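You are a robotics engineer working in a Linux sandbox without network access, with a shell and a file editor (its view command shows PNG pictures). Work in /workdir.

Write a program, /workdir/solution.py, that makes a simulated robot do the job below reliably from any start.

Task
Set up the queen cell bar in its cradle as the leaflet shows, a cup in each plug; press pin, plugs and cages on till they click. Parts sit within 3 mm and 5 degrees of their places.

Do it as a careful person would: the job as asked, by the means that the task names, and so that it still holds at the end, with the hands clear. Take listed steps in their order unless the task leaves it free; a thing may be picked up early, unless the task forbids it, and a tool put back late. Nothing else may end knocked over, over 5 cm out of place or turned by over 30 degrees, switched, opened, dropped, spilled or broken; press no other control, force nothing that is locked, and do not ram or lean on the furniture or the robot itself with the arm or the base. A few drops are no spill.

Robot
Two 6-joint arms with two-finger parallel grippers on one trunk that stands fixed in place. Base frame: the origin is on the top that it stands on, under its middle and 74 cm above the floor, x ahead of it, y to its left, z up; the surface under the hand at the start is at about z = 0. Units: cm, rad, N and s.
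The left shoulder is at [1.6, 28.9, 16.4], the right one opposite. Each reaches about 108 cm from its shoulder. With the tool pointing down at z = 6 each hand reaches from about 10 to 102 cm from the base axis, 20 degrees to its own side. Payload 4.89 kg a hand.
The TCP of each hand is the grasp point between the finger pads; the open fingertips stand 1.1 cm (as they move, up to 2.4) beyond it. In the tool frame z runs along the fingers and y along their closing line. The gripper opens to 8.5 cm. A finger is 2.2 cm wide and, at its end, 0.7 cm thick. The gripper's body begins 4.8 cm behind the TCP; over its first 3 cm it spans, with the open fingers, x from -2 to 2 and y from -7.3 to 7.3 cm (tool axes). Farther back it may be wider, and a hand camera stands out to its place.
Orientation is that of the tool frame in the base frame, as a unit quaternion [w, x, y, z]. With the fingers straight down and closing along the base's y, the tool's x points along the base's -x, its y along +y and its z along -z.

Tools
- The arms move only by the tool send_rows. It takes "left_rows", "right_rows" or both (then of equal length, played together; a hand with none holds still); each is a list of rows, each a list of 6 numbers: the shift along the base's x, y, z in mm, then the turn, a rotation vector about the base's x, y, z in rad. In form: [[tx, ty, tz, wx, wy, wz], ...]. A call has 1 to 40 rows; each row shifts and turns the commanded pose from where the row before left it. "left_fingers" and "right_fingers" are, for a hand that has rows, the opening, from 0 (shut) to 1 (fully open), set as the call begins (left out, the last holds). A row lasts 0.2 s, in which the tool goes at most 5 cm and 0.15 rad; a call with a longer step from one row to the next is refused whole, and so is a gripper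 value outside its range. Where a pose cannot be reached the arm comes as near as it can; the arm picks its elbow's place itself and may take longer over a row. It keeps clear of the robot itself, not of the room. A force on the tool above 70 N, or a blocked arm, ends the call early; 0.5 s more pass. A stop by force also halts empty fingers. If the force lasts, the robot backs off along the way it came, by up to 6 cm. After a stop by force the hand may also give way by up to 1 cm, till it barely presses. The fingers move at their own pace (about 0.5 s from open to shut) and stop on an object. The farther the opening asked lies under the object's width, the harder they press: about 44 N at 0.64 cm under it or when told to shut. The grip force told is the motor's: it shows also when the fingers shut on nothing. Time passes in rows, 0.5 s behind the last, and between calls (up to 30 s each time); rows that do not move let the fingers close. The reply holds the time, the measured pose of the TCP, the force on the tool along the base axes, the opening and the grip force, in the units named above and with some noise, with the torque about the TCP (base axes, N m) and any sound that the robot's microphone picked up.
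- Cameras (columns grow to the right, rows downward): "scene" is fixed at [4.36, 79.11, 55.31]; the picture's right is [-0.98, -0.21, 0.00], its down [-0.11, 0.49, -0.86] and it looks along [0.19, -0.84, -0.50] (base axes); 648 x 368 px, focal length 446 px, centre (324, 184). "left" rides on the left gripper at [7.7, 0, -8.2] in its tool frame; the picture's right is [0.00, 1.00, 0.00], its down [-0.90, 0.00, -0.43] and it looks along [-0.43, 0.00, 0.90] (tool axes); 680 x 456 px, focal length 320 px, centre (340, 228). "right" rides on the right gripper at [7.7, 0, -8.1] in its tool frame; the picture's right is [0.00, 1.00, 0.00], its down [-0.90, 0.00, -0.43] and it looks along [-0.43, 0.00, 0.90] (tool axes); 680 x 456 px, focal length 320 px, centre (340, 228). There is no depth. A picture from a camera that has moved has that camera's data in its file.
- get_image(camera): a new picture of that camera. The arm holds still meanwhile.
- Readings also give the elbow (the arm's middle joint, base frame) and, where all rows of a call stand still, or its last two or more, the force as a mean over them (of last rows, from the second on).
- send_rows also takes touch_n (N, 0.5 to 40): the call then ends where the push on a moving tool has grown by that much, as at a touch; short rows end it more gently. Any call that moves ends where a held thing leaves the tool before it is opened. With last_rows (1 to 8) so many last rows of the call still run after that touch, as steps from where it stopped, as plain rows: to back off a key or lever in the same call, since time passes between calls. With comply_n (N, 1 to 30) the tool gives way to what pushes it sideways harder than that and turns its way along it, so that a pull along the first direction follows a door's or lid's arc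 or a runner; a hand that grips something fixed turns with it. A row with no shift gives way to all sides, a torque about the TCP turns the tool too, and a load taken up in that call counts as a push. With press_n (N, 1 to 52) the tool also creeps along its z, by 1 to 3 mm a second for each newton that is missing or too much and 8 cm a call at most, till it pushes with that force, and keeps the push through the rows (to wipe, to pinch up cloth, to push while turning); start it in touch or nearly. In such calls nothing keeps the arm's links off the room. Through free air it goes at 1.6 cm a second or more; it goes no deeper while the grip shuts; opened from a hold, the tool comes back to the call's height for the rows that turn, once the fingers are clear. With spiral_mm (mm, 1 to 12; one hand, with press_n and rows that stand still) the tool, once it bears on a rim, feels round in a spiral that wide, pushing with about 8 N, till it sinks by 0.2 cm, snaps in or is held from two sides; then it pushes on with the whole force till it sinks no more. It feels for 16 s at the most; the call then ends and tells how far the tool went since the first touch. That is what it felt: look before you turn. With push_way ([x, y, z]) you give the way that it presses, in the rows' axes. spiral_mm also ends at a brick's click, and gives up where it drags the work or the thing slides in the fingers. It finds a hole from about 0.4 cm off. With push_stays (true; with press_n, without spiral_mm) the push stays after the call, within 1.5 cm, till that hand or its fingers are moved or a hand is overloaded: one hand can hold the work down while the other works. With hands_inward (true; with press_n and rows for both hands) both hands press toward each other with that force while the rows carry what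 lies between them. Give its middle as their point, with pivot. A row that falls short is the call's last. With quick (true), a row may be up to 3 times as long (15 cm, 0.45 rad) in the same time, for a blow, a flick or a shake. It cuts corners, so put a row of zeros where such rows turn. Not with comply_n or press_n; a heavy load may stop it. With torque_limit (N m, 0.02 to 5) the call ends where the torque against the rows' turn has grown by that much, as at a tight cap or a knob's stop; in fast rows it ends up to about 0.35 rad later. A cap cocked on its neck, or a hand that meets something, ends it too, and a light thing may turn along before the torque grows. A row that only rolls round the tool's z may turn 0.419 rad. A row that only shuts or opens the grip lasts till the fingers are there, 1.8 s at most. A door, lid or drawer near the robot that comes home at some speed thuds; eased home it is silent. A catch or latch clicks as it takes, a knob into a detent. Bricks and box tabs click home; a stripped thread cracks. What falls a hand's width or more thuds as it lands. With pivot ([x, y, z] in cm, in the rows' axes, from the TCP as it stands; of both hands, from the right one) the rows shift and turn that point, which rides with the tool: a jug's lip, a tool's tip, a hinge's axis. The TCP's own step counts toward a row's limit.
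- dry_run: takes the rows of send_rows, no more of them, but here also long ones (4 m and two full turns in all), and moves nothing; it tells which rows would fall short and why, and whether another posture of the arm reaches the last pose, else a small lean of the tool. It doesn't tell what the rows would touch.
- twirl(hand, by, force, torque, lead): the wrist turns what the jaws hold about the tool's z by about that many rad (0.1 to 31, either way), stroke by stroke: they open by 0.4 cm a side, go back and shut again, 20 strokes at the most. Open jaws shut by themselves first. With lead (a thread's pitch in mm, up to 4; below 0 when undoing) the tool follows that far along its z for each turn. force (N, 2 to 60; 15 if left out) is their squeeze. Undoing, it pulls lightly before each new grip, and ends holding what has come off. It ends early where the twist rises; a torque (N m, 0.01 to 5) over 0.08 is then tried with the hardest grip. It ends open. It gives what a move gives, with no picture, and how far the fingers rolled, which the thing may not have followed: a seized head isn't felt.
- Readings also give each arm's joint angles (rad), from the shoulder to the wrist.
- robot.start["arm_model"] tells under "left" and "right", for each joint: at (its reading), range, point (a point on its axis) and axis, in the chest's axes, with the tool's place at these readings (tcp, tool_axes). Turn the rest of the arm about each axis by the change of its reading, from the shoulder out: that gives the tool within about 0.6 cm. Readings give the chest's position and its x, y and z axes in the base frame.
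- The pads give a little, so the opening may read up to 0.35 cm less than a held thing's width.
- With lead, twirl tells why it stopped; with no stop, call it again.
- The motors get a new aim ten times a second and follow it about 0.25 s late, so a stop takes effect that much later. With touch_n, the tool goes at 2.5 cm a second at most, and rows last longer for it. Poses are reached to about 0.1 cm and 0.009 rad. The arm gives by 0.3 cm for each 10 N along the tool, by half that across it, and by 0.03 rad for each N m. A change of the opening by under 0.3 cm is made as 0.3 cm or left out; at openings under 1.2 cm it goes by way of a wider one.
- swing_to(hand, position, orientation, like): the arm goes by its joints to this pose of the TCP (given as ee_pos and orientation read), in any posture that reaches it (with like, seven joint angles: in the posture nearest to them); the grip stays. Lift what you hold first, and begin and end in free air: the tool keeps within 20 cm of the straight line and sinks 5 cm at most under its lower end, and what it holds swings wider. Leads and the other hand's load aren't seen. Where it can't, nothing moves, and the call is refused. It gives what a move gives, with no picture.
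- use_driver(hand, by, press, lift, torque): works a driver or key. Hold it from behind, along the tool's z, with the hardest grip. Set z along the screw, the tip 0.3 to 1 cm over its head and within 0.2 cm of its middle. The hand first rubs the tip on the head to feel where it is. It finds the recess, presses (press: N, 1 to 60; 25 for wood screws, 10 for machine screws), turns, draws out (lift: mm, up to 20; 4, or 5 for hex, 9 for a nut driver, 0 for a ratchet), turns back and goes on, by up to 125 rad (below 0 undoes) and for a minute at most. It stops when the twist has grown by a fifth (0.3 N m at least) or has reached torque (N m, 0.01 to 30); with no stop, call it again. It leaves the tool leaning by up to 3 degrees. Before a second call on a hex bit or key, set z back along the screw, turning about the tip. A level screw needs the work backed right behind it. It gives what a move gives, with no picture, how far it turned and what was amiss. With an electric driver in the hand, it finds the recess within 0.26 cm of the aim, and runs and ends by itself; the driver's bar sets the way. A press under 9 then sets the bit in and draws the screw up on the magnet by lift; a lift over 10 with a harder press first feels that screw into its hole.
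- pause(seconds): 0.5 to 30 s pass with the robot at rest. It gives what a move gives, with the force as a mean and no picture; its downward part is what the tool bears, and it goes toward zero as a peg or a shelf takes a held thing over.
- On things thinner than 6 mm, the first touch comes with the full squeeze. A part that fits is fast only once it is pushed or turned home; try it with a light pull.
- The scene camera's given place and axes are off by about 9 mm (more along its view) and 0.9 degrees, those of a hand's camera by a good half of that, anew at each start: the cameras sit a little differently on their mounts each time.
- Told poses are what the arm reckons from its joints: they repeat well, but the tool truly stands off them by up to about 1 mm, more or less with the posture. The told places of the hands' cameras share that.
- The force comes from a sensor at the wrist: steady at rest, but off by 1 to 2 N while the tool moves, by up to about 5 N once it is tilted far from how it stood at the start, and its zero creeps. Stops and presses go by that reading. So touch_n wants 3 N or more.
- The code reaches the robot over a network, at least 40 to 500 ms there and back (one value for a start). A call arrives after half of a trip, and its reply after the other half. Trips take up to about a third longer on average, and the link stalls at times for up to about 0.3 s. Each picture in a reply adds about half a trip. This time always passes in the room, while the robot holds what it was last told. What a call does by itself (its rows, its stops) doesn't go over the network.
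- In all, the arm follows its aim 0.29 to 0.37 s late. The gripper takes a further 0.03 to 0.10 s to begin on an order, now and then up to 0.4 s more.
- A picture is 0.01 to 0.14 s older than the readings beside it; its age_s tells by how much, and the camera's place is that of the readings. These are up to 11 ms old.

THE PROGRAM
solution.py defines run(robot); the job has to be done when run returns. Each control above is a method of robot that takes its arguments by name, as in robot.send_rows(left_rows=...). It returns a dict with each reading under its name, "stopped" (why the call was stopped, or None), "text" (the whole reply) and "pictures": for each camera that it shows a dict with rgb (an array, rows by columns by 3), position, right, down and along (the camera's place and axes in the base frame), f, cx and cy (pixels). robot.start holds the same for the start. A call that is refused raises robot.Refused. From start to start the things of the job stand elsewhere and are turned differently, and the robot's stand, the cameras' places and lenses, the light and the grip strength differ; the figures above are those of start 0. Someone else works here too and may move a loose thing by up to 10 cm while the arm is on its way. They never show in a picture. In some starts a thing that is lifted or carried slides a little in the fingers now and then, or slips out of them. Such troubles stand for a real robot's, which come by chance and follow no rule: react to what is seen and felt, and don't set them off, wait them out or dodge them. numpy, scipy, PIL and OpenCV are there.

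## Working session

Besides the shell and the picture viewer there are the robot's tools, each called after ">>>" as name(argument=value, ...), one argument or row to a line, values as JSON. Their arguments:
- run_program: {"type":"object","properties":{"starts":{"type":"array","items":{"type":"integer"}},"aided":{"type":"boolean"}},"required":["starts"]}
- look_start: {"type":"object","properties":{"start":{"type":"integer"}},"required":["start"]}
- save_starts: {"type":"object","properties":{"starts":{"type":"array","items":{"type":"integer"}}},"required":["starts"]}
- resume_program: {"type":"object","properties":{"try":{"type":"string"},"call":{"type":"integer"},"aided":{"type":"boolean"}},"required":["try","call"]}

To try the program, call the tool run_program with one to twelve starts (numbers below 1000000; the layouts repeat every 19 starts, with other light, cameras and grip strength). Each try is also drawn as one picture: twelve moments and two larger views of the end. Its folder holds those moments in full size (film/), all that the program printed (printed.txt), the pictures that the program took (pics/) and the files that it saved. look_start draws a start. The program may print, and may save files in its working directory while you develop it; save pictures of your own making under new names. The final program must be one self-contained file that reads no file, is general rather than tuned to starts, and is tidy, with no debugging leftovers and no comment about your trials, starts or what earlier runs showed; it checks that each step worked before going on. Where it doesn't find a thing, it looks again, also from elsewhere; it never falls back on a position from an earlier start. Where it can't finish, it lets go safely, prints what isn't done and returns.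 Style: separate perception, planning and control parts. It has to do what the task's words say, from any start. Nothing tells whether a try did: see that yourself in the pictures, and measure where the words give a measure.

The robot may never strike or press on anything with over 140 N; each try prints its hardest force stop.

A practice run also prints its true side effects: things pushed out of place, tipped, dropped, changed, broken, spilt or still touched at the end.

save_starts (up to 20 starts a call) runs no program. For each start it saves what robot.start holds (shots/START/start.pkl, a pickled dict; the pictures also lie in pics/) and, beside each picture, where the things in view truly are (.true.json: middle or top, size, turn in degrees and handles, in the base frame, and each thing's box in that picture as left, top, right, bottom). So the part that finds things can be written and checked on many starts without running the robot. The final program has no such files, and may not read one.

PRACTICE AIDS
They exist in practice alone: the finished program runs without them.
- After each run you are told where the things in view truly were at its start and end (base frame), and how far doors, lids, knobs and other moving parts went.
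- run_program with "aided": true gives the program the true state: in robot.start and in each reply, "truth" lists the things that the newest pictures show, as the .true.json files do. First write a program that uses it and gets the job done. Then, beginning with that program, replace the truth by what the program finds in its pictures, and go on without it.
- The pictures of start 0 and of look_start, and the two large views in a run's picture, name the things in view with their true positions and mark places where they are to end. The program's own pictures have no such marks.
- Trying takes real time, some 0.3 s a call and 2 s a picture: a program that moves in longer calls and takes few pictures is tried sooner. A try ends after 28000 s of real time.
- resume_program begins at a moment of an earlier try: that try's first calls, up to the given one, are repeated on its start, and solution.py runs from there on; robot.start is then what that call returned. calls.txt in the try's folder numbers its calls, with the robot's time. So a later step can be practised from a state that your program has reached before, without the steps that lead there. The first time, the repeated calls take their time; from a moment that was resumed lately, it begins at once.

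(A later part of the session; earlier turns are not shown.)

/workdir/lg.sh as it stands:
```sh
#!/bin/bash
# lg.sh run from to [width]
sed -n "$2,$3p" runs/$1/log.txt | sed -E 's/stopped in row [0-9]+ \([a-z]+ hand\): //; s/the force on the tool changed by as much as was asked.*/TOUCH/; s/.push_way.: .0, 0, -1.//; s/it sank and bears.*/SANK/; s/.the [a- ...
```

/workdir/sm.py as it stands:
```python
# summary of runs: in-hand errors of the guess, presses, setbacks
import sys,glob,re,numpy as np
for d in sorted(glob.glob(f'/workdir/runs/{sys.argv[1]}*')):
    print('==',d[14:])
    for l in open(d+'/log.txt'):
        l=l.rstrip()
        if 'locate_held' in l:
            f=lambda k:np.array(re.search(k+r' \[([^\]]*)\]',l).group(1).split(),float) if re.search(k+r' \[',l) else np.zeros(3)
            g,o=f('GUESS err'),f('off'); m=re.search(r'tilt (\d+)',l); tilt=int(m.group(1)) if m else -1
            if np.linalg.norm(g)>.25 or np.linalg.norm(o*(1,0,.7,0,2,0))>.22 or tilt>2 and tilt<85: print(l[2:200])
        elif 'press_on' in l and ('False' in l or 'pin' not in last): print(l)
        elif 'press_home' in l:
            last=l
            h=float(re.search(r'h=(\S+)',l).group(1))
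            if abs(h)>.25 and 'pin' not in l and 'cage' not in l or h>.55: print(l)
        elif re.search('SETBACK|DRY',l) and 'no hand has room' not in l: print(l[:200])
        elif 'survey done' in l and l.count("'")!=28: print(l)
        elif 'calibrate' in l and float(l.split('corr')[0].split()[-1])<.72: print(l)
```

>>> run_program(
  starts=[12,24,25,26,28,29,30,31,32,33,34,35],
  aided=true,
)

```text
start 12: the program ran to its end; ended at 876 s after 516 calls; force stops 0; side effects: none; picture: runs/024_start12/film.png
truly, at the start (base frame, cm): cell bar middle [44.1, -27.1, 0.9], turned -97.0 degrees; cell cup middle [8.7, -15.7, 0.9], turned 38.0 degrees; cell cup middle [21.0, -19.8, 0.9], turned -84.0 degrees; cell cup middle [22.7, -5.8, 0.9], turned -159.0 degrees; cell cup middle [16.0, -30.7, 0.9], turned -1.0 degrees; cup plug middle [35.5, 7.2, 1.1], turned 119.0 degrees; queen cage middle [12.4, -74.4, 1.5], turned 97.0 degrees; cup plug middle [17.6, -25.5, 1.1], turned 89.0 degrees; queen cage middle [14.7, -62.3, 1.5], turned 94.0 degrees; cup plug middle [25.8, -29.7, 1.1], turned -38.0 degrees; queen cage middle [17.0, -51.1, 1.5], turned -118.0 degrees; cup plug middle [47.7, 1.7, 1.1], turned 59.0 degrees; queen cage middle [43.9, -60.8, 1.5], turned -5.0 degrees; year pin middle [42.5, -50.1, 0.8], turned 49.0 degrees; top bar middle [44.9, 25.5, 0.9], turned -90.0 degrees; top bar middle [39.6, 25.5, 0.9], turned -90.0 degrees
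truly, at the end (base frame, cm): cell bar middle [32.5, -35.0, 3.5], turned -90.0 degrees; cell cup middle [32.6, -31.4, 6.2], turned -22.0 degrees; cell cup middle [32.6, -44.4, 6.2], turned -143.0 degrees; cell cup middle [32.6, -25.4, 6.2], turned -91.0 degrees; queen cage middle [32.5, -38.5, 7.2], turned 33.0 degrees; cup plug middle [32.5, -25.5, 4.8], turned 14.0 degrees; queen cage middle [32.5, -31.5, 7.2], turned 57.0 degrees; cup plug middle [32.5, -44.5, 4.8], turned -83.0 degrees; queen cage middle [32.5, -25.5, 7.2], turned 43.0 degrees; cup plug middle [32.5, -38.5, 4.8], turned -46.0 degrees; queen cage middle [32.5, -44.5, 7.2], turned 62.0 degrees; year pin middle [32.5, -35.0, 3.8], turned -89.0 degrees
The cell bar is set up.

start 24: the program ran to its end; ended at 834 s after 509 calls; force stops 0; side effects: none; picture: runs/024_start24/film.png
truly, at the start (base frame, cm): cell bar middle [23.5, 5.4, 0.9], turned 79.0 degrees; cell cup middle [41.5, 5.1, 0.9], turned -69.0 degrees; cell cup middle [15.7, 27.4, 0.9], turned 10.0 degrees; cup plug middle [43.6, 31.0, 1.1], turned 52.0 degrees; queen cage middle [31.8, -34.2, 1.5], turned -110.0 degrees; cup plug middle [26.2, 31.0, 1.1], turned -150.0 degrees; queen cage middle [19.8, -17.3, 1.5], turned -5.0 degrees; cup plug middle [47.2, 22.5, 1.1], turned -116.0 degrees; queen cage middle [8.4, -6.7, 1.5], turned 84.0 degrees; cup plug middle [14.9, 3.6, 1.1], turned 111.0 degrees; queen cage middle [38.2, -25.1, 1.5], turned 18.0 degrees; year pin middle [18.1, -28.7, 0.8], turned 107.0 degrees; leaflet middle [57.6, -3.1, 13.3], turned -98.0 degrees
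truly, at the end (base frame, cm): cell bar middle [32.5, -5.0, 3.5], turned 90.0 degrees; cell cup middle [32.6, -14.5, 6.2], turned -84.0 degrees; cell cup middle [32.5, -1.5, 6.2], turned 31.0 degrees; cell cup middle [32.5, -8.5, 6.2], turned -124.0 degrees; cup plug middle [32.5, -8.5, 4.8], turned 66.0 degrees; queen cage middle [32.5, -1.5, 7.2], turned 35.0 degrees; queen cage middle [32.5, -14.5, 7.2], turned -72.0 degrees; cup plug middle [32.5, -14.5, 4.8], turned 174.0 degrees; queen cage middle [32.5, 4.5, 7.2], turned 100.0 degrees; queen cage middle [32.5, -8.5, 7.2], turned 62.0 degrees; year pin middle [32.5, -5.0, 3.8], turned 65.0 degrees
The bar: lifting it was cut short.
The cage: the right arm was held up on its way.
The cell bar is set up.

start 25: the program ran to its end; ended at 1076 s after 549 calls; force stops 0; side effects: none; picture: runs/024_start25/film.png
truly, at the start (base frame, cm): cell bar middle [20.1, 0.2, 0.9], turned -98.0 degrees; cell cup middle [49.0, -3.6, 0.9], turned -100.0 degrees; cell cup middle [33.9, 45.2, 0.9], turned 152.0 degrees; cell cup middle [26.1, 20.4, 0.9], turned -174.0 degrees; cell cup middle [32.8, 40.6, 0.9], turned -162.0 degrees; cup plug middle [49.1, 24.9, 1.1], turned -51.0 degrees; queen cage middle [28.6, -11.0, 1.5], turned -110.0 degrees; cup plug middle [44.6, 26.0, 1.1], turned 12.0 degrees; queen cage middle [38.5, -23.5, 1.5], turned 51.0 degrees; cup plug middle [37.4, 22.5, 1.1], turned 95.0 degrees; queen cage middle [25.9, -43.5, 1.5], turned 161.0 degrees; cup plug middle [47.1, 12.3, 1.1], turned -55.0 degrees; queen cage middle [49.6, -20.2, 1.5], turned -94.0 degrees; year pin middle [42.6, -14.9, 0.8], turned -18.0 degrees; leaflet middle [64.7, 6.6, 13.3], turned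 -95.0 degrees
truly, at the end (base frame, cm): cell bar middle [37.5, 0.0, 3.5], turned -90.0 degrees; cell cup middle [37.6, -9.5, 6.2], turned -115.0 degrees; cell cup middle [37.6, 3.5, 6.2], turned 92.0 degrees; cell cup middle [37.5, -3.5, 6.2], turned 156.0 degrees; cell cup middle [37.6, 9.5, 6.2], turned 139.0 degrees; cup plug middle [37.5, -3.5, 4.8], turned -126.0 degrees; queen cage middle [37.5, 3.5, 7.2], turned 76.0 degrees; cup plug middle [37.5, -9.5, 4.8], turned -49.0 degrees; queen cage middle [37.5, -3.5, 7.2], turned 44.0 degrees; cup plug middle [37.5, 9.5, 4.8], turned 66.0 degrees; queen cage middle [37.5, 9.5, 7.2], turned 41.0 degrees; cup plug middle [37.5, 3.5, 4.8], turned -115.0 degrees; queen cage middle [37.5, -9.5, 7.2], turned 46.0 degrees; year pin middle [37.5, 0.0, 3.8], turned 102.0 degrees
The cell bar is set up.

start 26: the program ran to its end; ended at 833 s after 461 calls; force stops 0; side effects: none; picture: runs/024_start26/film.png
truly, at the start (base frame, cm): cell bar middle [22.2, 19.7, 0.9], turned -100.0 degrees; cell cup middle [54.0, -8.7, 0.9], turned -116.0 degrees; cell cup middle [46.1, 4.1, 0.9], turned 126.0 degrees; cell cup middle [48.1, -1.0, 0.9], turned 98.0 degrees; cup plug middle [34.9, 25.4, 1.1], turned 143.0 degrees; queen cage middle [21.0, -11.1, 1.5], turned 29.0 degrees; cup plug middle [30.6, 1.9, 1.1], turned 93.0 degrees; queen cage middle [51.7, -16.3, 1.5], turned 134.0 degrees; cup plug middle [45.3, 32.3, 1.1], turned 29.0 degrees; queen cage middle [44.3, -7.2, 1.5], turned 64.0 degrees; cup plug middle [30.1, -18.9, 1.1], turned 163.0 degrees; queen cage middle [36.9, -41.6, 1.5], turned 167.0 degrees; year pin middle [50.8, -38.1, 0.8], turned 92.0 degrees; leaflet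 middle [68.1, -12.6, 13.3], turned -89.0 degrees; top bar middle [49.9, 50.5, 0.9], turned -90.0 degrees; top bar middle [44.6, 50.5, 0.9], turned -90.0 degrees
truly, at the end (base frame, cm): cell bar middle [37.5, -10.0, 3.5], turned -90.0 degrees; cell cup middle [37.5, -0.5, 6.2], turned -86.0 degrees; cell cup middle [37.5, -6.5, 6.2], turned 127.0 degrees; cell cup middle [37.5, -19.5, 6.2], turned 110.0 degrees; queen cage middle [37.5, -13.5, 7.2], turned 165.0 degrees; cup plug middle [37.5, -0.5, 4.8], turned 138.0 degrees; queen cage middle [37.5, -19.5, 7.2], turned -46.0 degrees; cup plug middle [37.5, -6.5, 4.8], turned 44.0 degrees; queen cage middle [37.5, -6.5, 7.2], turned 31.0 degrees; cup plug middle [37.5, -13.5, 4.8], turned -138.0 degrees; queen cage middle [37.5, -0.5, 7.2], turned 62.0 degrees; year pin middle [37.5, -10.0, 3.8], turned -91.0 degrees
The cell bar is set up.

start 28: the program ran to its end; ended at 740 s after 485 calls; force stops 0; side effects: none; picture: runs/024_start28/film.png
truly, at the start (base frame, cm): cell bar middle [13.9, -3.5, 0.9], turned -111.0 degrees; cell cup middle [46.0, 27.0, 0.9], turned -30.0 degrees; cell cup middle [50.5, -6.4, 0.9], turned 101.0 degrees; cup plug middle [27.1, 41.5, 1.1], turned 136.0 degrees; queen cage middle [50.3, -24.1, 1.5], turned 2.0 degrees; cup plug middle [53.0, 28.3, 1.1], turned -177.0 degrees; queen cage middle [20.1, -30.0, 1.5], turned 158.0 degrees; cup plug middle [35.8, 35.3, 1.1], turned 175.0 degrees; queen cage middle [46.0, 12.6, 1.5], turned 38.0 degrees; cup plug middle [32.1, 20.9, 1.1], turned -127.0 degrees; queen cage middle [41.5, -20.9, 1.5], turned -80.0 degrees; year pin middle [42.6, -13.8, 0.8], turned -151.0 degrees; leaflet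 middle [66.8, 8.9, 13.3], turned -90.0 degrees
truly, at the end (base frame, cm): cell bar middle [37.5, 0.0, 3.5], turned -90.0 degrees; cell cup middle [37.5, -9.5, 6.2], turned -76.0 degrees; cell cup middle [37.6, -3.5, 6.2], turned -84.0 degrees; cell cup middle [37.6, 9.5, 6.2], turned -176.0 degrees; cell cup middle [37.5, 3.5, 6.2], turned 101.0 degrees; cup plug middle [37.5, 9.5, 4.8], turned 121.0 degrees; queen cage middle [37.5, 3.5, 7.2], turned 91.0 degrees; cup plug middle [37.5, -3.5, 4.8], turned 108.0 degrees; queen cage middle [37.5, 9.5, 7.2], turned 14.0 degrees; cup plug middle [37.5, 3.5, 4.8], turned 85.0 degrees; queen cage middle [37.5, -9.5, 7.2], turned 76.0 degrees; cup plug middle [37.5, -9.5, 4.8], turned -172.0 degrees; queen cage middle [37.5, -3.5, 7.2], turned 28.0 degrees; year pin middle [37.5, 0.0, 3.8], turned -91.0 degrees
The cage: the right arm has no free way.
The cell bar is set up.

start 29: the program ran to its end; ended at 880 s after 486 calls; force stops 0; side effects: none; picture: runs/024_start29/film.png
truly, at the start (base frame, cm): cell bar middle [11.0, -20.7, 0.9], turned 132.0 degrees; cell cup middle [40.1, 9.4, 0.9], turned 72.0 degrees; cell cup middle [43.1, 4.5, 0.9], turned 1.0 degrees; cup plug middle [17.6, 8.4, 1.1], turned -81.0 degrees; queen cage middle [42.2, -16.4, 1.5], turned 139.0 degrees; cup plug middle [43.7, 26.9, 1.1], turned -74.0 degrees; queen cage middle [22.6, -40.1, 1.5], turned 10.0 degrees; cup plug middle [24.3, 35.0, 1.1], turned -89.0 degrees; queen cage middle [31.2, -24.8, 1.5], turned -104.0 degrees; cup plug middle [21.7, -5.3, 1.1], turned 76.0 degrees; queen cage middle [39.9, -2.1, 1.5], turned 43.0 degrees; leaflet middle [60.2, -10.9, 13.3], turned -93.0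 degrees
truly, at the end (base frame, cm): cell bar middle [32.5, -5.0, 3.5], turned 90.0 degrees; cell cup middle [32.5, -14.4, 6.2], turned 56.0 degrees; cell cup middle [32.5, -8.5, 6.2], turned 169.0 degrees; cell cup middle [32.5, 4.5, 6.2], turned -111.0 degrees; cell cup middle [32.5, -1.4, 6.2], turned 3.0 degrees; cup plug middle [32.5, -14.5, 4.8], turned -146.0 degrees; queen cage middle [32.5, -1.5, 7.2], turned 102.0 degrees; cup plug middle [32.5, -1.5, 4.8], turned -47.0 degrees; queen cage middle [32.5, -14.5, 7.2], turned 31.0 degrees; cup plug middle [32.5, 4.5, 4.8], turned -14.0 degrees; queen cage middle [32.5, 4.5, 7.2], turned -10.0 degrees; cup plug middle [32.5, -8.5, 4.8], turned 106.0 degrees; queen cage middle [32.5, -8.5, 7.2], turned 73.0 degrees; year pin middle [32.5, -5.0, 3.8], turned 11.0 degrees
The pin: the fingers met something on their way in.
The cell bar is set up.

start 30: the program ran to its end; ended at 739 s after 448 calls; force stops 0; side effects: none; picture: runs/024_start30/film.png
truly, at the start (base frame, cm): cell bar middle [51.9, 5.7, 0.9], turned 92.0 degrees; cell cup middle [21.0, 40.4, 0.9], turned 146.0 degrees; cell cup middle [52.5, 24.3, 0.9], turned 20.0 degrees; cell cup middle [44.9, 31.9, 0.9], turned -9.0 degrees; cup plug middle [20.8, 29.0, 1.1], turned 68.0 degrees; queen cage middle [41.1, -23.1, 1.5], turned 11.0 degrees; cup plug middle [9.7, 25.5, 1.1], turned 142.0 degrees; queen cage middle [52.9, -34.9, 1.5], turned 20.0 degrees; cup plug middle [44.0, -5.4, 1.1], turned -31.0 degrees; queen cage middle [29.5, -4.2, 1.5], turned -112.0 degrees; cup plug middle [32.6, 13.5, 1.1], turned -96.0 degrees; queen cage middle [49.1, -26.5, 1.5], turned -106.0 degrees; year pin middle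 [42.6, -36.4, 0.8], turned -19.0 degrees; leaflet middle [66.8, 0.2, 13.3], turned -93.0 degrees
truly, at the end (base frame, cm): cell bar middle [37.5, 0.0, 3.5], turned 90.0 degrees; cell cup middle [37.6, -3.5, 6.2], turned -54.0 degrees; cell cup middle [37.5, -9.6, 6.2], turned 66.0 degrees; cup plug middle [37.5, -3.5, 4.8], turned 37.0 degrees; queen cage middle [37.5, -3.5, 7.2], turned 46.0 degrees; queen cage middle [37.5, 9.5, 7.2], turned 31.0 degrees; cup plug middle [37.5, -9.5, 4.8], turned -91.0 degrees; queen cage middle [37.5, -9.5, 7.2], turned -31.0 degrees; queen cage middle [37.5, 3.5, 7.2], turned 46.0 degrees; year pin middle [37.5, 0.0, 3.8], turned -103.0 degrees
The pin: it is not where it was seen.
The cell bar is set up.

start 31: the program ran to its end; ended at 929 s after 532 calls; force stops 0; side effects: none; picture: runs/024_start31/film.png
truly, at the start (base frame, cm): cell bar middle [44.1, -27.1, 0.9], turned -97.0 degrees; cell cup middle [22.7, -5.8, 0.9], turned -159.0 degrees; cup plug middle [35.5, 7.2, 1.1], turned 119.0 degrees; queen cage middle [12.4, -74.4, 1.5], turned 97.0 degrees; cup plug middle [17.6, -25.5, 1.1], turned 89.0 degrees; cup plug middle [25.8, -29.7, 1.1], turned -38.0 degrees; queen cage middle [17.0, -51.1, 1.5], turned -118.0 degrees; cup plug middle [47.7, 1.7, 1.1], turned 59.0 degrees; queen cage middle [43.9, -60.8, 1.5], turned -5.0 degrees; year pin middle [42.5, -50.1, 0.8], turned 49.0 degrees; top bar middle [39.6, 25.5, 0.9], turned -90.0 degrees; top bar middle [34.3, 25.5, 0.9], turned -90.0 degrees; top bar middle [44.9, 25.5, 0.9], turned -90.0 degrees; bottom bar middle [29.0, 26.0, 0.5], turned -90.0 degrees
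truly, at the end (base frame, cm): cell bar middle [32.5, -35.0, 3.5], turned -90.0 degrees; cell cup middle [32.6, -31.5, 6.2], turned -21.0 degrees; cell cup middle [32.6, -44.5, 6.2], turned -145.0 degrees; cell cup middle [32.6, -25.5, 6.2], turned -90.0 degrees; queen cage middle [32.5, -38.5, 7.2], turned 31.0 degrees; cup plug middle [32.5, -25.5, 4.8], turned -4.0 degrees; queen cage middle [32.5, -31.5, 7.2], turned 31.0 degrees; cup plug middle [32.5, -44.5, 4.8], turned -84.0 degrees; queen cage middle [32.5, -25.5, 7.2], turned 16.0 degrees; cup plug middle [32.5, -38.5, 4.8], turned -45.0 degrees; queen cage middle [32.5, -44.5, 7.2], turned 58.0 degrees; year pin middle [32.5, -35.0, 3.8], turned -91.0 degrees
The plug: the fingers shut to 1.28 cm on what should be 2.10 cm wide.
The cell bar is set up.

start 32: the program ran to its end; ended at 251 s after 186 calls; force stops 0; side effects: none; picture: runs/024_start32/film.png
truly, at the start (base frame, cm): cell bar middle [12.6, -24.2, 0.9], turned -148.0 degrees; cup plug middle [24.5, 19.7, 1.1], turned 65.0 degrees; queen cage middle [42.6, -49.2, 1.5], turned -167.0 degrees; cup plug middle [62.9, 18.4, 1.1], turned 103.0 degrees; queen cage middle [35.6, -35.2, 1.5], turned 161.0 degrees; cup plug middle [46.8, 19.5, 1.1], turned 45.0 degrees; queen cage middle [39.6, -41.0, 1.5], turned -177.0 degrees; cup plug middle [18.4, 0.5, 1.1], turned 151.0 degrees; queen cage middle [53.6, -54.0, 1.5], turned -3.0 degrees; year pin middle [44.7, -21.7, 0.8], turned -85.0 degrees; leaflet middle [58.6, -15.8, 13.3], turned -88.0 degrees
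truly, at the end (base frame, cm): cell bar middle [28.3, -15.8, 2.6], turned -14.0 degrees; cell cup middle [12.1, -4.5, 0.9], turned 71.0 degrees; cell cup middle [23.9, -2.5, 0.9], turned -74.0 degrees; cell cup middle [18.0, 16.3, 0.9], turned 8.0 degrees; cup plug middle [24.5, 19.7, 1.1], turned 65.0 degrees; queen cage middle [42.6, -49.2, 1.5], turned -167.0 degrees; cup plug middle [62.9, 18.4, 1.1], turned 103.0 degrees; queen cage middle [35.6, -35.2, 1.5], turned 161.0 degrees; cup plug middle [46.8, 19.5, 1.1], turned 45.0 degrees; queen cage middle [39.6, -41.0, 1.5], turned -177.0 degrees; cup plug middle [18.4, 0.5, 1.1], turned 151.0 degrees; queen cage middle [53.6, -54.0, 1.5], turned -3.0 degrees; year pin middle [44.7, -21.7, 0.8], turned -85.0 degrees
The bar: the left arm was held up on its way.
The bar: the left arm was held up on its way.
The bar: it is not where it was seen.
The bar: it is not where it was seen.
The bar: it is not where it was seen.
The bar: it is not where it was seen.
The bar: it is not where it was seen.
The bar: it is not where it was seen.
The bar: it is not where it was seen.
The bar: it is not where it was seen.
The bar: it is not where it was seen.
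The bar: it is not where it was seen.
Stopping: a bar could not be seated.
Not seated: 1 x bar, 1 x pin, 4 x plug, 4 x cup, 4 x cage.

start 33: the program ran to its end; ended at 3920 s after 2520 calls; force stops 0; side effects: none; picture: runs/024_start33/film.png
truly, at the start (base frame, cm): cell bar middle [18.7, -0.7, 0.9], turned -119.0 degrees; cell cup middle [18.1, 22.1, 0.9], turned -82.0 degrees; cell cup middle [42.0, 14.9, 0.9], turned 114.0 degrees; cell cup middle [40.1, -12.6, 0.9], turned 21.0 degrees; cup plug middle [45.4, 39.0, 1.1], turned 158.0 degrees; queen cage middle [41.5, -21.7, 1.5], turned 102.0 degrees; cup plug middle [32.6, 21.4, 1.1], turned -91.0 degrees; queen cage middle [27.0, -47.5, 1.5], turned -106.0 degrees; cup plug middle [27.1, 24.6, 1.1], turned -15.0 degrees; queen cage middle [46.2, -10.2, 1.5], turned -134.0 degrees; cup plug middle [10.3, 27.5, 1.1], turned 170.0 degrees; queen cage middle [42.5, -34.7, 1.5], turned -177.0 degrees; year pin middle [24.9, -22.6, 0.8], turned 170.0 degrees; leaflet middle [62.5, -9.4, 13.3], turned -91.0 degrees
truly, at the end (base frame, cm): cell bar middle [32.5, -5.0, 3.5], turned -90.0 degrees; cell cup middle [32.6, -14.4, 6.2], turned -89.0 degrees; cell cup middle [32.5, -1.5, 6.2], turned -82.0 degrees; cell cup middle [32.6, -8.5, 6.2], turned 87.0 degrees; cell cup middle [32.4, 4.1, 6.8], turned -11.0 degrees; cup plug middle [32.5, -14.5, 4.8], turned 83.0 degrees; queen cage middle [41.5, -21.7, 1.5], turned 102.0 degrees; cup plug middle [32.5, -1.5, 4.8], turned -137.0 degrees; queen cage middle [27.0, -47.5, 1.5], turned -106.0 degrees; cup plug middle [32.5, -8.5, 4.8], turned -95.0 degrees; queen cage middle [46.2, -10.2, 1.5], turned -134.0 degrees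; cup plug middle [32.5, 4.5, 4.8], turned -128.0 degrees; queen cage middle [42.5, -34.7, 1.5], turned -177.0 degrees; year pin middle [32.5, -5.0, 3.8], turned -71.0 degrees
The cup: it is not seen in its seat.
The cup: lifting it was cut short.
The cup: it did not find its seat.
The cup: it did not find its seat.
The cup: it did not find its seat.
The cup: it did not find its seat.
The cup: it did not find its seat.
The cup: it did not find its seat.
The cup: it is not seen in its seat.
Stopping: no loose cup can be found.
Not seated: 1 x cup, 4 x cage.

start 34: the program ran to its end; ended at 711 s after 440 calls; force stops 0; side effects: none; picture: runs/024_start34/film.png
truly, at the start (base frame, cm): cell bar middle [16.9, 13.2, 0.9], turned -101.0 degrees; cell cup middle [29.5, 30.3, 0.9], turned -48.0 degrees; cell cup middle [47.0, 8.6, 0.9], turned -22.0 degrees; cell cup middle [48.8, 4.4, 0.9], turned 61.0 degrees; cell cup middle [28.2, -11.7, 0.9], turned -44.0 degrees; cup plug middle [25.1, 35.7, 1.1], turned -170.0 degrees; queen cage middle [47.9, -28.6, 1.5], turned 103.0 degrees; cup plug middle [30.3, 12.8, 1.1], turned 76.0 degrees; queen cage middle [26.5, -18.9, 1.5], turned -16.0 degrees; cup plug middle [16.6, 32.0, 1.1], turned 61.0 degrees; queen cage middle [26.4, 2.3, 1.5], turned 47.0 degrees; cup plug middle [33.6, 22.2, 1.1], turned 171.0 degrees; queen cage middle [46.0, -7.6, 1.5], turned -85.0 degrees; year pin middle [27.4, -30.6, 0.8], turned 9.0 degrees; leaflet middle [65.1, -11.6, 13.3], turned -85.0 degrees; top bar middle [39.3, 60.5, 0.9], turned -90.0 degrees
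truly, at the end (base frame, cm): cell bar middle [37.5, 0.0, 3.5], turned -90.0 degrees; cell cup middle [37.5, 9.5, 6.2], turned -65.0 degrees; cell cup middle [37.5, 3.5, 6.2], turned -22.0 degrees; cell cup middle [37.5, -3.5, 6.2], turned 61.0 degrees; cell cup middle [37.5, -9.5, 6.2], turned -45.0 degrees; cup plug middle [37.5, 3.5, 4.8], turned -79.0 degrees; queen cage middle [37.5, -3.5, 7.2], turned 45.0 degrees; cup plug middle [37.5, -3.5, 4.8], turned 121.0 degrees; queen cage middle [37.5, 3.5, 7.2], turned 44.0 degrees; cup plug middle [37.5, 9.5, 4.8], turned 121.0 degrees; queen cage middle [37.5, 9.5, 7.2], turned 41.0 degrees; cup plug middle [37.5, -9.5, 4.8], turned 111.0 degrees; queen cage middle [37.5, -9.5, 7.2], turned 44.0 degrees; year pin middle [37.5, 0.0, 3.8], turned -36.0 degrees
The pin: it is not where it was seen.
The pin: it is not where it was seen.
The cell bar is set up.

start 35: the program ran to its end; ended at 838 s after 477 calls; force stops 0; side effects: none; picture: runs/024_start35/film.png
truly, at the start (base frame, cm): cell bar middle [16.9, 5.5, 0.9], turned -114.0 degrees; cell cup middle [47.7, 4.6, 0.9], turned -45.0 degrees; cell cup middle [51.1, 30.1, 0.9], turned 148.0 degrees; cup plug middle [38.4, 9.0, 1.1], turned -104.0 degrees; queen cage middle [45.8, -32.1, 1.5], turned -79.0 degrees; cup plug middle [35.1, 22.2, 1.1], turned 77.0 degrees; queen cage middle [22.7, -33.6, 1.5], turned -15.0 degrees; cup plug middle [42.9, 4.3, 1.1], turned 161.0 degrees; queen cage middle [49.7, -47.3, 1.5], turned 64.0 degrees; cup plug middle [24.9, -21.2, 1.1], turned 54.0 degrees; queen cage middle [46.5, -13.8, 1.5], turned 94.0 degrees; year pin middle [32.2, -26.8, 0.8], turned 92.0 degrees; leaflet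 middle [64.5, -7.0, 13.3], turned -96.0 degrees
truly, at the end (base frame, cm): cell bar middle [37.5, -10.0, 3.5], turned -90.0 degrees; cell cup middle [37.5, -19.4, 6.2], turned -60.0 degrees; cell cup middle [37.6, -6.5, 6.2], turned 162.0 degrees; cell cup middle [37.5, -13.4, 6.2], turned 103.0 degrees; cell cup middle [37.5, -0.5, 6.2], turned -142.0 degrees; cup plug middle [37.5, -0.5, 4.8], turned -73.0 degrees; queen cage middle [37.5, -0.5, 7.2], turned 45.0 degrees; cup plug middle [37.5, -19.5, 4.8], turned 33.0 degrees; queen cage middle [37.5, -13.5, 7.2], turned 29.0 degrees; cup plug middle [37.5, -6.5, 4.8], turned -63.0 degrees; queen cage middle [37.5, -6.5, 7.2], turned 31.0 degrees; cup plug middle [37.5, -13.5, 4.8], turned 39.0 degrees; queen cage middle [37.5, -19.5, 7.2], turned 46.0 degrees; year pin middle [37.5, -10.0, 3.8], turned 103.0 degrees
The bar: it is not where it was seen.
The cell bar is set up.
```

```bash
cd /workdir; grep -n "left the tool\|SETBACK" runs/024_start{24,32,33,31,29,28}/log.txt | cut -c1-260; echo; ./lg.sh 024_start32 1 60
```

```text
runs/024_start24/log.txt:10:    send 114.1 left {} -> [23.4, 5.47, 5.5] F [1.1, -0.4, 0.1] w 1.8 0.0 {} stopped in row 3 (left hand): the held thing left the tool; the commanded pose is now the measured one
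runs/024_start24/log.txt:11:SETBACK 114.1 #20 lifting it was cut short
runs/024_start24/log.txt:217:    send 787.1 right {} -> [20.18, 13.79, 13.68] F [0.0, -2.2, -1.5] w 2.2 0.1 {} stopped in row 26 (right hand): the held thing left the tool; the commanded pose is now the measured one
runs/024_start24/log.txt:218:SETBACK 787.1 #67 the right arm was held up on its way
runs/024_start32/log.txt:12:    send 101.1 left {} -> [23.32, -18.1, 6.68] F [0.7, 0.0, -0.2] w 1.78 0.1 {} stopped in row 4 (left hand): the held thing left the tool; the commanded pose is now the measured one
runs/024_start32/log.txt:13:SETBACK 101.1 #19 the left arm was held up on its way
runs/024_start32/log.txt:23:    send 134.0 left {} -> [29.55, -14.61, 8.19] F [0.2, -0.4, -0.1] w 1.81 0.0 {} stopped in row 20 (left hand): the held thing left the tool; the commanded pose is now the measured one
runs/024_start32/log.txt:24:SETBACK 134.0 #21 the left arm was held up on its way
runs/024_start32/log.txt:30:SETBACK 145.7 #23 it is not where it was seen
runs/024_start32/log.txt:37:SETBACK 157.6 #25 it is not where it was seen
runs/024_start32/log.txt:44:SETBACK 169.6 #27 it is not where it was seen
runs/024_start32/log.txt:51:SETBACK 181.3 #29 it is not where it was seen
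runs/024_start32/log.txt:58:SETBACK 192.8 #31 it is not where it was seen
runs/024_start32/log.txt:64:SETBACK 202.9 #33 it is not where it was seen
runs/024_start32/log.txt:71:SETBACK 214.3 #35 it is not where it was seen
runs/024_start32/log.txt:77:SETBACK 224.4 #37 it is not where it was seen
runs/024_start32/log.txt:83:SETBACK 234.8 #39 it is not where it was seen
runs/024_start32/log.txt:90:SETBACK 246.2 #41 it is not where it was seen
runs/024_start33/log.txt:156:SETBACK 497.1 #49 it is not seen in its seat
runs/024_start33/log.txt:185:    send 578.7 right {} -> [19.87, 12.02, 6.09] F [0.4, -0.3, -0.6] w 0.92 0.1 {} stopped in row 3 (right hand): the held thing left the tool; the commanded pose is now the measured one
runs/024_start33/log.txt:186:SETBACK 578.7 #56 lifting it was cut short
runs/024_start33/log.txt:324:SETBACK 1021.8 #61 it did not find its seat
runs/024_start33/log.txt:462:SETBACK 1471.1 #67 it did not find its seat
runs/024_start33/log.txt:601:SETBACK 1916.6 #73 it did not find its seat
runs/024_start33/log.txt:740:SETBACK 2361.0 #79 it did not find its seat
runs/024_start33/log.txt:878:SETBACK 2814.9 #85 it did not find its seat
runs/024_start33/log.txt:891:    send 2850.6 right {'press_n': 6.1, 'push_way': [0, 0, -1]} -> [32.39, 4.42, 8.96] F [1.2, 0.4, 0.3] w 1.16 8.6 {} stopped in row 8 (right hand): the held thing left the tool; the commanded pose is now the measured one
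runs/024_start33/log.txt:1017:SETBACK 3261.3 #91 it did not find its seat
runs/024_start33/log.txt:1056:    send 3388.2 right {'press_n': 3.6, 'push_way': [0, 0, -1]} -> [32.27, 4.74, 9.21] F [1.8, 0.3, 1.0] w 1.08 4.4 {} stopped in row 8 (right hand): the held thing left the tool; the commanded pose is now the measured one
runs/024_start33/log.txt:1105:    send 3550.6 right {'press_n': 3.3, 'push_way': [0, 0, -1]} -> [32.43, 4.2, 9.18] F [1.0, 0.6, 1.7] w 1.08 5.1 {} stopped in row 8 (right hand): the held thing left the tool; the commanded pose is now the measured one
runs/024_start33/log.txt:1138:    send 3659.0 right {'press_n': 3.7, 'push_way': [0, 0, -1]} -> [32.55, 4.79, 9.04] F [0.8, 0.5, -0.7] w 1.16 8.5 {} stopped in row 5 (right hand): the held thing left the tool; the commanded pose is now the measured one
runs/024_start33/log.txt:1161:SETBACK 3718.8 #100 it is not seen in its seat
runs/024_start31/log.txt:84:SETBACK 392.7 #37 the fingers shut to 1.28 cm on what should be 2.10 cm wide
runs/024_start29/log.txt:23:SETBACK 184.3 #24 the fingers met something on their way in
runs/024_start28/log.txt:165:SETBACK 547.5 #54 the right arm has no free way

calibrate 5 [ 37.5  -10.06   0.  ] 90.11 0.86 corr [ 0.16  0.29 -0.43] lift [-0. -0. -0.]
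calibrate 5 [ 37.49 -10.02   0.  ] 89.97 0.83 corr [-0.39  0.08  0.76] lift [0.   0.   0.01]
survey done 74.0 [bar, cage, cage, cage, cage, cup, cup, cup, cup, pin, plug, plug, plug, plug]
PLAN t=74.0 bar seat [ 37.49 -10.04   2.6 ] loose 1/14 0.1s seat at [ 12.57 -24.21   0.9 ] st 1 m=3.44 g=-0.00 w=2.5 pick [-148.    0.] 1.51 o=3.8 place [-90.   0.] 1.93 o=3.8
 84.4 left_fingers: 0.44 -> [37.24, -9.9, 11.09] F [-0.1, -0.2, 0.3] w 3.85 0.1  
 88.8 left_fingers: 0.44 -> [12.56, -24.17, 8.43] F [0.3, -0.2, -0.2] w 3.85 0.0  
  locate_resting #19 bar off [ 0.02  0.03  0.   -0.    0.   -0.  ] sup 0.81 shown 0.89 0.1s err [-0.01  0.02  0.  ] true [12.6, -24.2, 0.9] yaw -148.0 tilt 0 
 90.4 left_fingers: 0.44 -> [12.56, -24.17, 8.42] F [0.0, 0.2, 0.0] w 3.85 0.1  
 93.7 touch_n: 6 -> [12.58, -24.14, 3.46] F [0.5, -0.3, 0.2] w 3.85 0.0  
 96.5 touch_n: 5 -> [12.56, -24.17, 2.51] F [-0.1, 0.1, 0.1] w 3.85 0.0  
 98.5 left_fingers: 0.21 -> [12.56, -24.17, 2.52] F [0.4, 0.1, 0.8] w 2.52 36.9  
 101.1  -> [23.32, -18.1, 6.68] F [0.7, 0.0, -0.2] w 1.78 0.1  the held thing left the tool; the commanded pose is now the measured one
SETBACK 101.1 #19 the arm was held up on its way
SEARCH bar [array([ 23.33, -18.12,   6.69])]
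 107.7 left_fingers: 1.0 -> [28.16, -20.81, 21.36] F [-0.6, 0.1, 0.0] w 8.51 0.0  
PLAN t=107.7 bar seat [ 37.49 -10.04   2.6 ] loose 1/14 0.2s seat at [ 16.69 -22.18   0.9 ] st 1 m=3.31 g=-0.00 w=2.5 pick [-139.    0.] 1.53 o=3.8 place [90.  0.] 1.78 o=3.8
 111.4 left_fingers: 0.44 -> [28.16, -20.81, 21.35] F [-0.3, -0.1, -0.3] w 3.81 0.0  
  locate_resting #21 bar off [ 0.04  0.04  0.    0.   -0.    0.  ] sup 0.81 shown 0.89 0.1s err [ 0.03 -0.04  0.  ] true [16.7, -22.1, 0.9] yaw -139.0 tilt 0 
 119.0 touch_n: 6 -> [16.75, -22.13, 3.49] F [0.0, -0.1, 0.3] w 3.81 0.0  
 124.0 touch_n: 5 -> [16.79, -22.04, 2.45] F [0.1, -0.2, 0.5] w 3.81 0.0  
 125.1 touch_n: 5 -> [16.75, -22.16, 2.56] F [0.4, 0.1, 0.1] w 3.81 0.0  
 127.2 left_fingers: 0.21 -> [16.75, -22.15, 2.58] F [0.1, 0.1, 0.0] w 2.52 37.6  
 134.0  -> [29.55, -14.61, 8.19] F [0.2, -0.4, -0.1] w 1.81 0.0  the held thing left the tool; the commanded pose is now the measured one
SETBACK 134.0 #21 the arm was held up on its way
SEARCH bar [array([ 29.56, -14.63,   8.2 ])]
 139.9 left_fingers: 1.0 -> [32.22, -19.29, 21.38] F [0.2, 0.2, -0.9] w 8.51 0.0  
PLAN t=139.9 bar seat [ 37.49 -10.04   2.6 ] loose 1/14 0.2s seat at [ 28.22 -15.82   0.9 ] st 1 m=3.33 g=-0.28 w=2.5 pick [-15.   0.] 1.93 o=3.8 place [-90.   0.] 1.68 o=3.8
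 143.3 left_fingers: 0.44 -> [32.22, -19.29, 21.38] F [0.2, 0.4, -0.8] w 3.81 0.0  
  locate_resting #23 bar off [ 0.1 -0.1 -0.   0.   0.  -0. ] sup 0.39 shown 0.98 0.1s err [ 0.01 -0.12 -1.7 ] true [28.3, -15.8, 2.6] yaw -14.0 tilt 7 
SETBACK 145.7 #23 it is not where it was seen
SEARCH bar [array([ 28.22, -15.82,   0.9 ])]
 150.4 left_fingers: 1.0 -> [30.95, -20.56, 21.3] F [0.4, 0.4, -0.8] w 8.51 0.0  
PLAN t=150.4 bar seat [ 37.49 -10.04   2.6 ] loose 1/14 0.2s seat at [ 28.1  -15.71   0.9 ] st 1 m=3.33 g=-0.28 w=2.5 pick [-14.   0.] 1.93 o=3.8 place [-90.   0.] 1.68 o=3.8
 153.8 left_fingers: 0.44 -> [30.95, -20.56, 21.29] F [0.6, 0.0, -0.6] w 3.85 0.1  
 157.6 left_fingers: 0.44 -> [24.7, -14.79, 8.54] F [0.4, -0.1, 0.0] w 3.85 0.1  
  locate_resting #25 bar off [ 0.25 -0.2  -0.    0.    0.   -0.01] sup 0.39 shown 0.98 0.1s err [ 0.05 -0.12 -1.7 ] true [28.3, -15.8, 2.6] yaw -14.0 tilt 7 
SETBACK 157.6 #25 it is not where it was seen
SEARCH bar [array([ 28.1 , -15.71,   0.9 ])]
 162.4 left_fingers: 1.0 -> [30.89, -20.39, 21.29] F [-0.1, 0.1, -0.4] w 8.47 0.0  
PLAN t=162.4 bar seat [ 37.49 -10.04   2.6 ] loose 1/14 0.2s seat at [ 28.08 -15.73   0.9 ] st 1 m=3.33 g=-0.28 w=2.5 pick [-14.   0.] 1.93 o=3.8 place [-90.   0.] 1.68 o=3.8
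 165.8 left_fingers: 0.44 -> [30.89, -20.39, 21.29] F [0.0, 0.0, -0.8] w 3.89 0.0  
 169.6 left_fingers: 0.44 -> [24.62, -14.89, 8.53] F [-0.2, 0.0, 0.1] w 3.89 0.0  
  locate_resting #27 bar off [ 0.28 -0.17 -0.    0.    0.   -0.01] sup 0.38 shown 0.98 0.1s err [ 0.06 -0.1  -1.7 ] true [28.3, -15.8, 2.6] yaw -14.0 tilt 7 
SETBACK 169.6 #27 it is not where it was seen
SEARCH bar [array([ 28.08, -15.73,   0.9 ])]
 174.2 left_fingers: 1.0 -> [30.81, -20.43, 21.3] F [0.0, -0.2, -0.8] w 8.51 0.1  
PLAN t=174.2 bar seat [ 37.49 -10.04   2.6 ] loose 1/14 0.1s seat at [ 28.07 -15.71   0.9 ] st 1 m=3.33 g=-0.28 w=2.5 pick [-14.   0.] 1.93 o=3.8 place [-90.   0.] 1.68 o=3.8
 177.4 left_fingers: 0.44 -> [30.81, -20.43, 21.3] F [0.1, 0.0, -0.5] w 3.85 0.1  
 181.3 left_fingers: 0.44 -> [24.62, -14.85, 8.57] F [0.1, -0.2, 0.0] w 3.85 0.0  
  locate_resting #29 bar off [ 0.24 -0.22 -0.    0.    0.   -0.01] sup 0.39 shown 0.98 0.1s err [ 0.02 -0.13 -1.7 ] true [28.3, -15.8, 2.6] yaw -14.0 tilt 7 
SETBACK 181.3 #29 it is not where it was seen
SEARCH bar [array([ 28.07, -15.71,   0.9 ])]
 185.9 left_fingers: 1.0 -> [30.81, -20.41, 21.29] F [-0.1, 0.4, -0.8] w 8.51 0.1  
PLAN t=185.9 bar seat [ 37.49 -10.04   2.6 ] loose 1/14 0.1s seat at [ 28.1  -15.73   0.9 ] st 1 m=3.33 g=-0.28 w=2.5 pick [-14.   0.] 1.93 o=3.8 place [-90.   0.] 1.68 o=3.8
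 189.2 left_fingers: 0.44 -> [30.81, -20.41, 21.28] F [-0.3, 0.2, -0.9] w 3.85 0.1  
 192.8 left_fingers: 0.44 -> [24.67, -14.88, 8.56] F [0.3, 0.0, -0.1] w 3.85 0.0  
  locate_resting #31 bar off [ 0.22 -0.21 -0.    0.    0.   -0.01] sup 0.39 shown 0.98 0.1s err [ 0.02 -0.14 -1.7 ] true [28.3, -15.8, 2.6] yaw -14.0 tilt 7 
SETBACK 192.8 #31 it is not where it was seen
SEARCH bar [array([ 28.1 , -15.73,   0.9 ])]
 197.2 left_fingers: 1.0 -> [30.83, -20.5, 21.33] F [0.2, 0.2, -1.1] w 8.51 0.2  
```

```bash
cd /workdir && python sm.py 024 2>&1 | cut -c1-200 | head -120
```

```text
== 024_start12
    DRY refused right hand would fall short: row 10, 11, 12, 13, 14, 15 (row 10: the arm would meet the robot's body; short by 2.1 cm and 0.157 rad; another posture of the arm reaches the last pose)
== 024_start24
SETBACK 114.1 #20 lifting it was cut short
SETBACK 787.1 #67 the right arm was held up on its way
== 024_start25
locate_held #27 pin off [-0.21 -0.06  0.46  0.   -0.02  0.  ] sup 0.66 shown 1.00 0.3s err [-0.03 -0.52 -0.25] true [37.5, 0.1, 7.3] yaw 103.0 tilt 0 GUESS err [ 0.03 -0.1   0.03]
locate_held #57 cage off [-0.21  0.02  0.12 -0.   -0.01 -0.  ] sup 0.67 shown 1.00 0.3s err [ 0.03 -0.04 -0.11] true [37.5, -3.5, 12.6] yaw 44.0 tilt 1 GUESS err [ 0.06 -0.05  0.13]
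locate_held #63 cage off [-0.17  0.01  0.21  0.    0.02  0.  ] sup 0.77 shown 1.00 0.4s err [-0.02  0.06 -0.09] true [23.8, -0.1, 4.4] yaw 78.0 tilt 91 GUESS err [ 0.15 -0.09  0.07]
== 024_start26
locate_held #63 cage off [ 0.08  0.02 -0.03 -0.   -0.01 -0.  ] sup 0.56 shown 1.00 0.3s err [ 0.09 -0.05  0.29] true [37.4, -0.4, 12.5] yaw 60.0 tilt 4 GUESS err [ 0.11 -0.05  0.2 ]
== 024_start28
SETBACK 547.5 #54 the right arm has no free way
== 024_start29
SETBACK 184.3 #24 the fingers met something on their way in
locate_held #63 cage off [ 0.11  0.05 -0.24  0.    0.01  0.  ] sup 0.64 shown 1.00 0.3s err [ 0.03 -0.   -0.15] true [32.3, -1.2, 12.8] yaw 102.0 tilt 1 GUESS err [ 0.13 -0.26 -0.11]
== 024_start30
SETBACK 164.0 #24 it is not where it was seen
== 024_start31
SETBACK 392.7 #37 the fingers shut to 1.28 cm on what should be 2.10 cm wide
    DRY refused right hand would fall short: row 10, 11, 12, 13, 14, 15 (row 10: the arm would meet the robot's body; short by 2.4 cm and 0.175 rad; another posture of the arm reaches the last pose)
    DRY refused right hand would fall short: row 11, 12, 13, 14, 15, 16, 17 (row 11: the arm would meet the robot's body; short by 0.3 cm and 0.017 rad; another posture of the arm reaches the last pos
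== 024_start32
SETBACK 101.1 #19 the left arm was held up on its way
SETBACK 134.0 #21 the left arm was held up on its way
SETBACK 145.7 #23 it is not where it was seen
SETBACK 157.6 #25 it is not where it was seen
SETBACK 169.6 #27 it is not where it was seen
SETBACK 181.3 #29 it is not where it was seen
SETBACK 192.8 #31 it is not where it was seen
SETBACK 202.9 #33 it is not where it was seen
SETBACK 214.3 #35 it is not where it was seen
SETBACK 224.4 #37 it is not where it was seen
SETBACK 234.8 #39 it is not where it was seen
SETBACK 246.2 #41 it is not where it was seen
== 024_start33
  press_home plug ok=True h=-0.36 clicked=True lateral [ 0.05 -0.03]
locate_held #45 cup off [ 0.92 -0.   -1.19  0.    0.01 -0.  ] sup 0.51 shown 1.00 0.3s err [-0.76  0.59  1.2 ] true [32.5, -1.4, 9.1] yaw -9.0 tilt 0 GUESS err [-0.1  -0.06  0.02]
locate_held #46 cup off [ 0.01 -0.02  0.   -0.    0.01 -0.  ] sup 0.41 shown 1.00 0.3s err [-0.76  0.53  1.13] true [33.3, -2.1, 8.0] yaw -9.0 tilt 0 GUESS err [-0.74  0.54  1.13]
  press_home cup ok=True h=1.14 clicked=False lateral [ 0.2  -0.27]
SETBACK 497.1 #49 it is not seen in its seat
SETBACK 578.7 #56 lifting it was cut short
  press_home cup ok=False h=0.61 clicked=False lateral [ 0.29 -0.05]
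locate_held #60 cup off [ 0.08  0.01  0.02 -0.    0.11  0.  ] sup 0.29 shown 1.00 0.3s err [-0.22 -0.2  -0.02] true [32.6, 4.6, 9.2] yaw 81.0 tilt 180 GUESS err [-0.12 -0.11  0.  ]
  press_home cup ok=False h=0.62 clicked=False lateral [ 0.3  -0.02]
  press_home cup ok=False h=0.59 clicked=False lateral [ 0.31 -0.13]
SETBACK 1021.8 #61 it did not find its seat
locate_held #62 cup off [-0.06  0.   -0.   -0.    0.17  0.  ] sup 0.33 shown 1.00 0.3s err [-0.12 -0.21  0.03] true [20.1, 12.2, 3.8] yaw 95.0 tilt 179 GUESS err [-0.11 -0.18  0.02]
  press_home cup ok=False h=0.63 clicked=False lateral [0.41 0.01]
  press_home cup ok=False h=0.61 clicked=False lateral [ 0.29 -0.08]
  press_home cup ok=False h=0.60 clicked=False lateral [ 0.32 -0.01]
SETBACK 1471.1 #67 it did not find its seat
  press_home cup ok=False h=0.58 clicked=False lateral [ 0.36 -0.04]
  press_home cup ok=False h=0.57 clicked=False lateral [ 0.38 -0.09]
  press_home cup ok=False h=0.59 clicked=False lateral [ 0.35 -0.1 ]
SETBACK 1916.6 #73 it did not find its seat
  press_home cup ok=False h=0.58 clicked=False lateral [ 0.31 -0.15]
  press_home cup ok=False h=0.58 clicked=False lateral [ 0.33 -0.08]
  press_home cup ok=False h=0.57 clicked=False lateral [ 0.34 -0.11]
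SETBACK 2361.0 #79 it did not find its seat
  press_home cup ok=False h=0.56 clicked=False lateral [ 0.38 -0.12]
  press_home cup ok=False h=0.55 clicked=False lateral [ 0.34 -0.04]
  press_home cup ok=False h=0.54 clicked=False lateral [ 0.32 -0.01]
SETBACK 2814.9 #85 it did not find its seat
locate_held #89 cup off [ 0.14 -0.02 -0.03  0.   -0.04  0.  ] sup 0.39 shown 1.00 0.3s err [ 0.33 -0.18  0.01] true [32.3, 4.6, 9.1] yaw 168.0 tilt 175 GUESS err [ 0.24 -0.12 -0.03]
  press_home cup ok=False h=0.48 clicked=False lateral [ 0.31 -0.12]
locate_held #90 cup off [ 0.08 -0.03 -0.02  0.   -0.03  0.  ] sup 0.29 shown 1.00 0.3s err [ 0.28 -0.1  -0.07] true [32.3, 4.6, 9.3] yaw 169.0 tilt 180 GUESS err [ 0.22 -0.08 -0.09]
  press_home cup ok=False h=0.45 clicked=False lateral [ 0.3  -0.07]
  press_home cup ok=False h=0.45 clicked=False lateral [ 0.3  -0.09]
SETBACK 3261.3 #91 it did not find its seat
locate_held #92 cup off [-0.04  0.02 -0.   -0.   -0.01 -0.  ] sup 0.27 shown 1.00 0.3s err [-0.05 -0.14 -0.17] true [20.1, 12.2, 4.0] yaw 94.0 tilt 179 GUESS err [-0.06 -0.18 -0.17]
locate_held #95 cup off [ 0.03 -0.    0.07  0.    0.04 -0.  ] sup 0.18 shown 1.00 0.3s err [-0.18  0.25  0.02] true [32.6, 4.4, 9.1] yaw -11.0 tilt 176 GUESS err [-0.14  0.21  0.09]
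  press_home cup ok=False h=0.71 clicked=False lateral [ 0.36 -0.  ]
  press_home cup ok=False h=0.73 clicked=False lateral [ 0.33 -0.1 ]
  press_home cup ok=True h=0.47 clicked=False lateral [-0.13 -0.29]
SETBACK 3718.8 #100 it is not seen in its seat
== 024_start34
SETBACK 167.8 #23 it is not where it was seen
SETBACK 173.0 #24 it is not where it was seen
  press_home plug ok=True h=-0.40 clicked=True lateral [0.15 0.1 ]
locate_held #62 cage off [-0.24 -0.02 -0.05  0.   -0.01  0.  ] sup 0.76 shown 1.00 0.3s err [ 0.04 -0.09 -0.15] true [37.6, 9.6, 12.7] yaw 38.0 tilt 1 GUESS err [-0.09 -0.14  0.07]
== 024_start35
SETBACK 103.9 #20 it is not where it was seen
```

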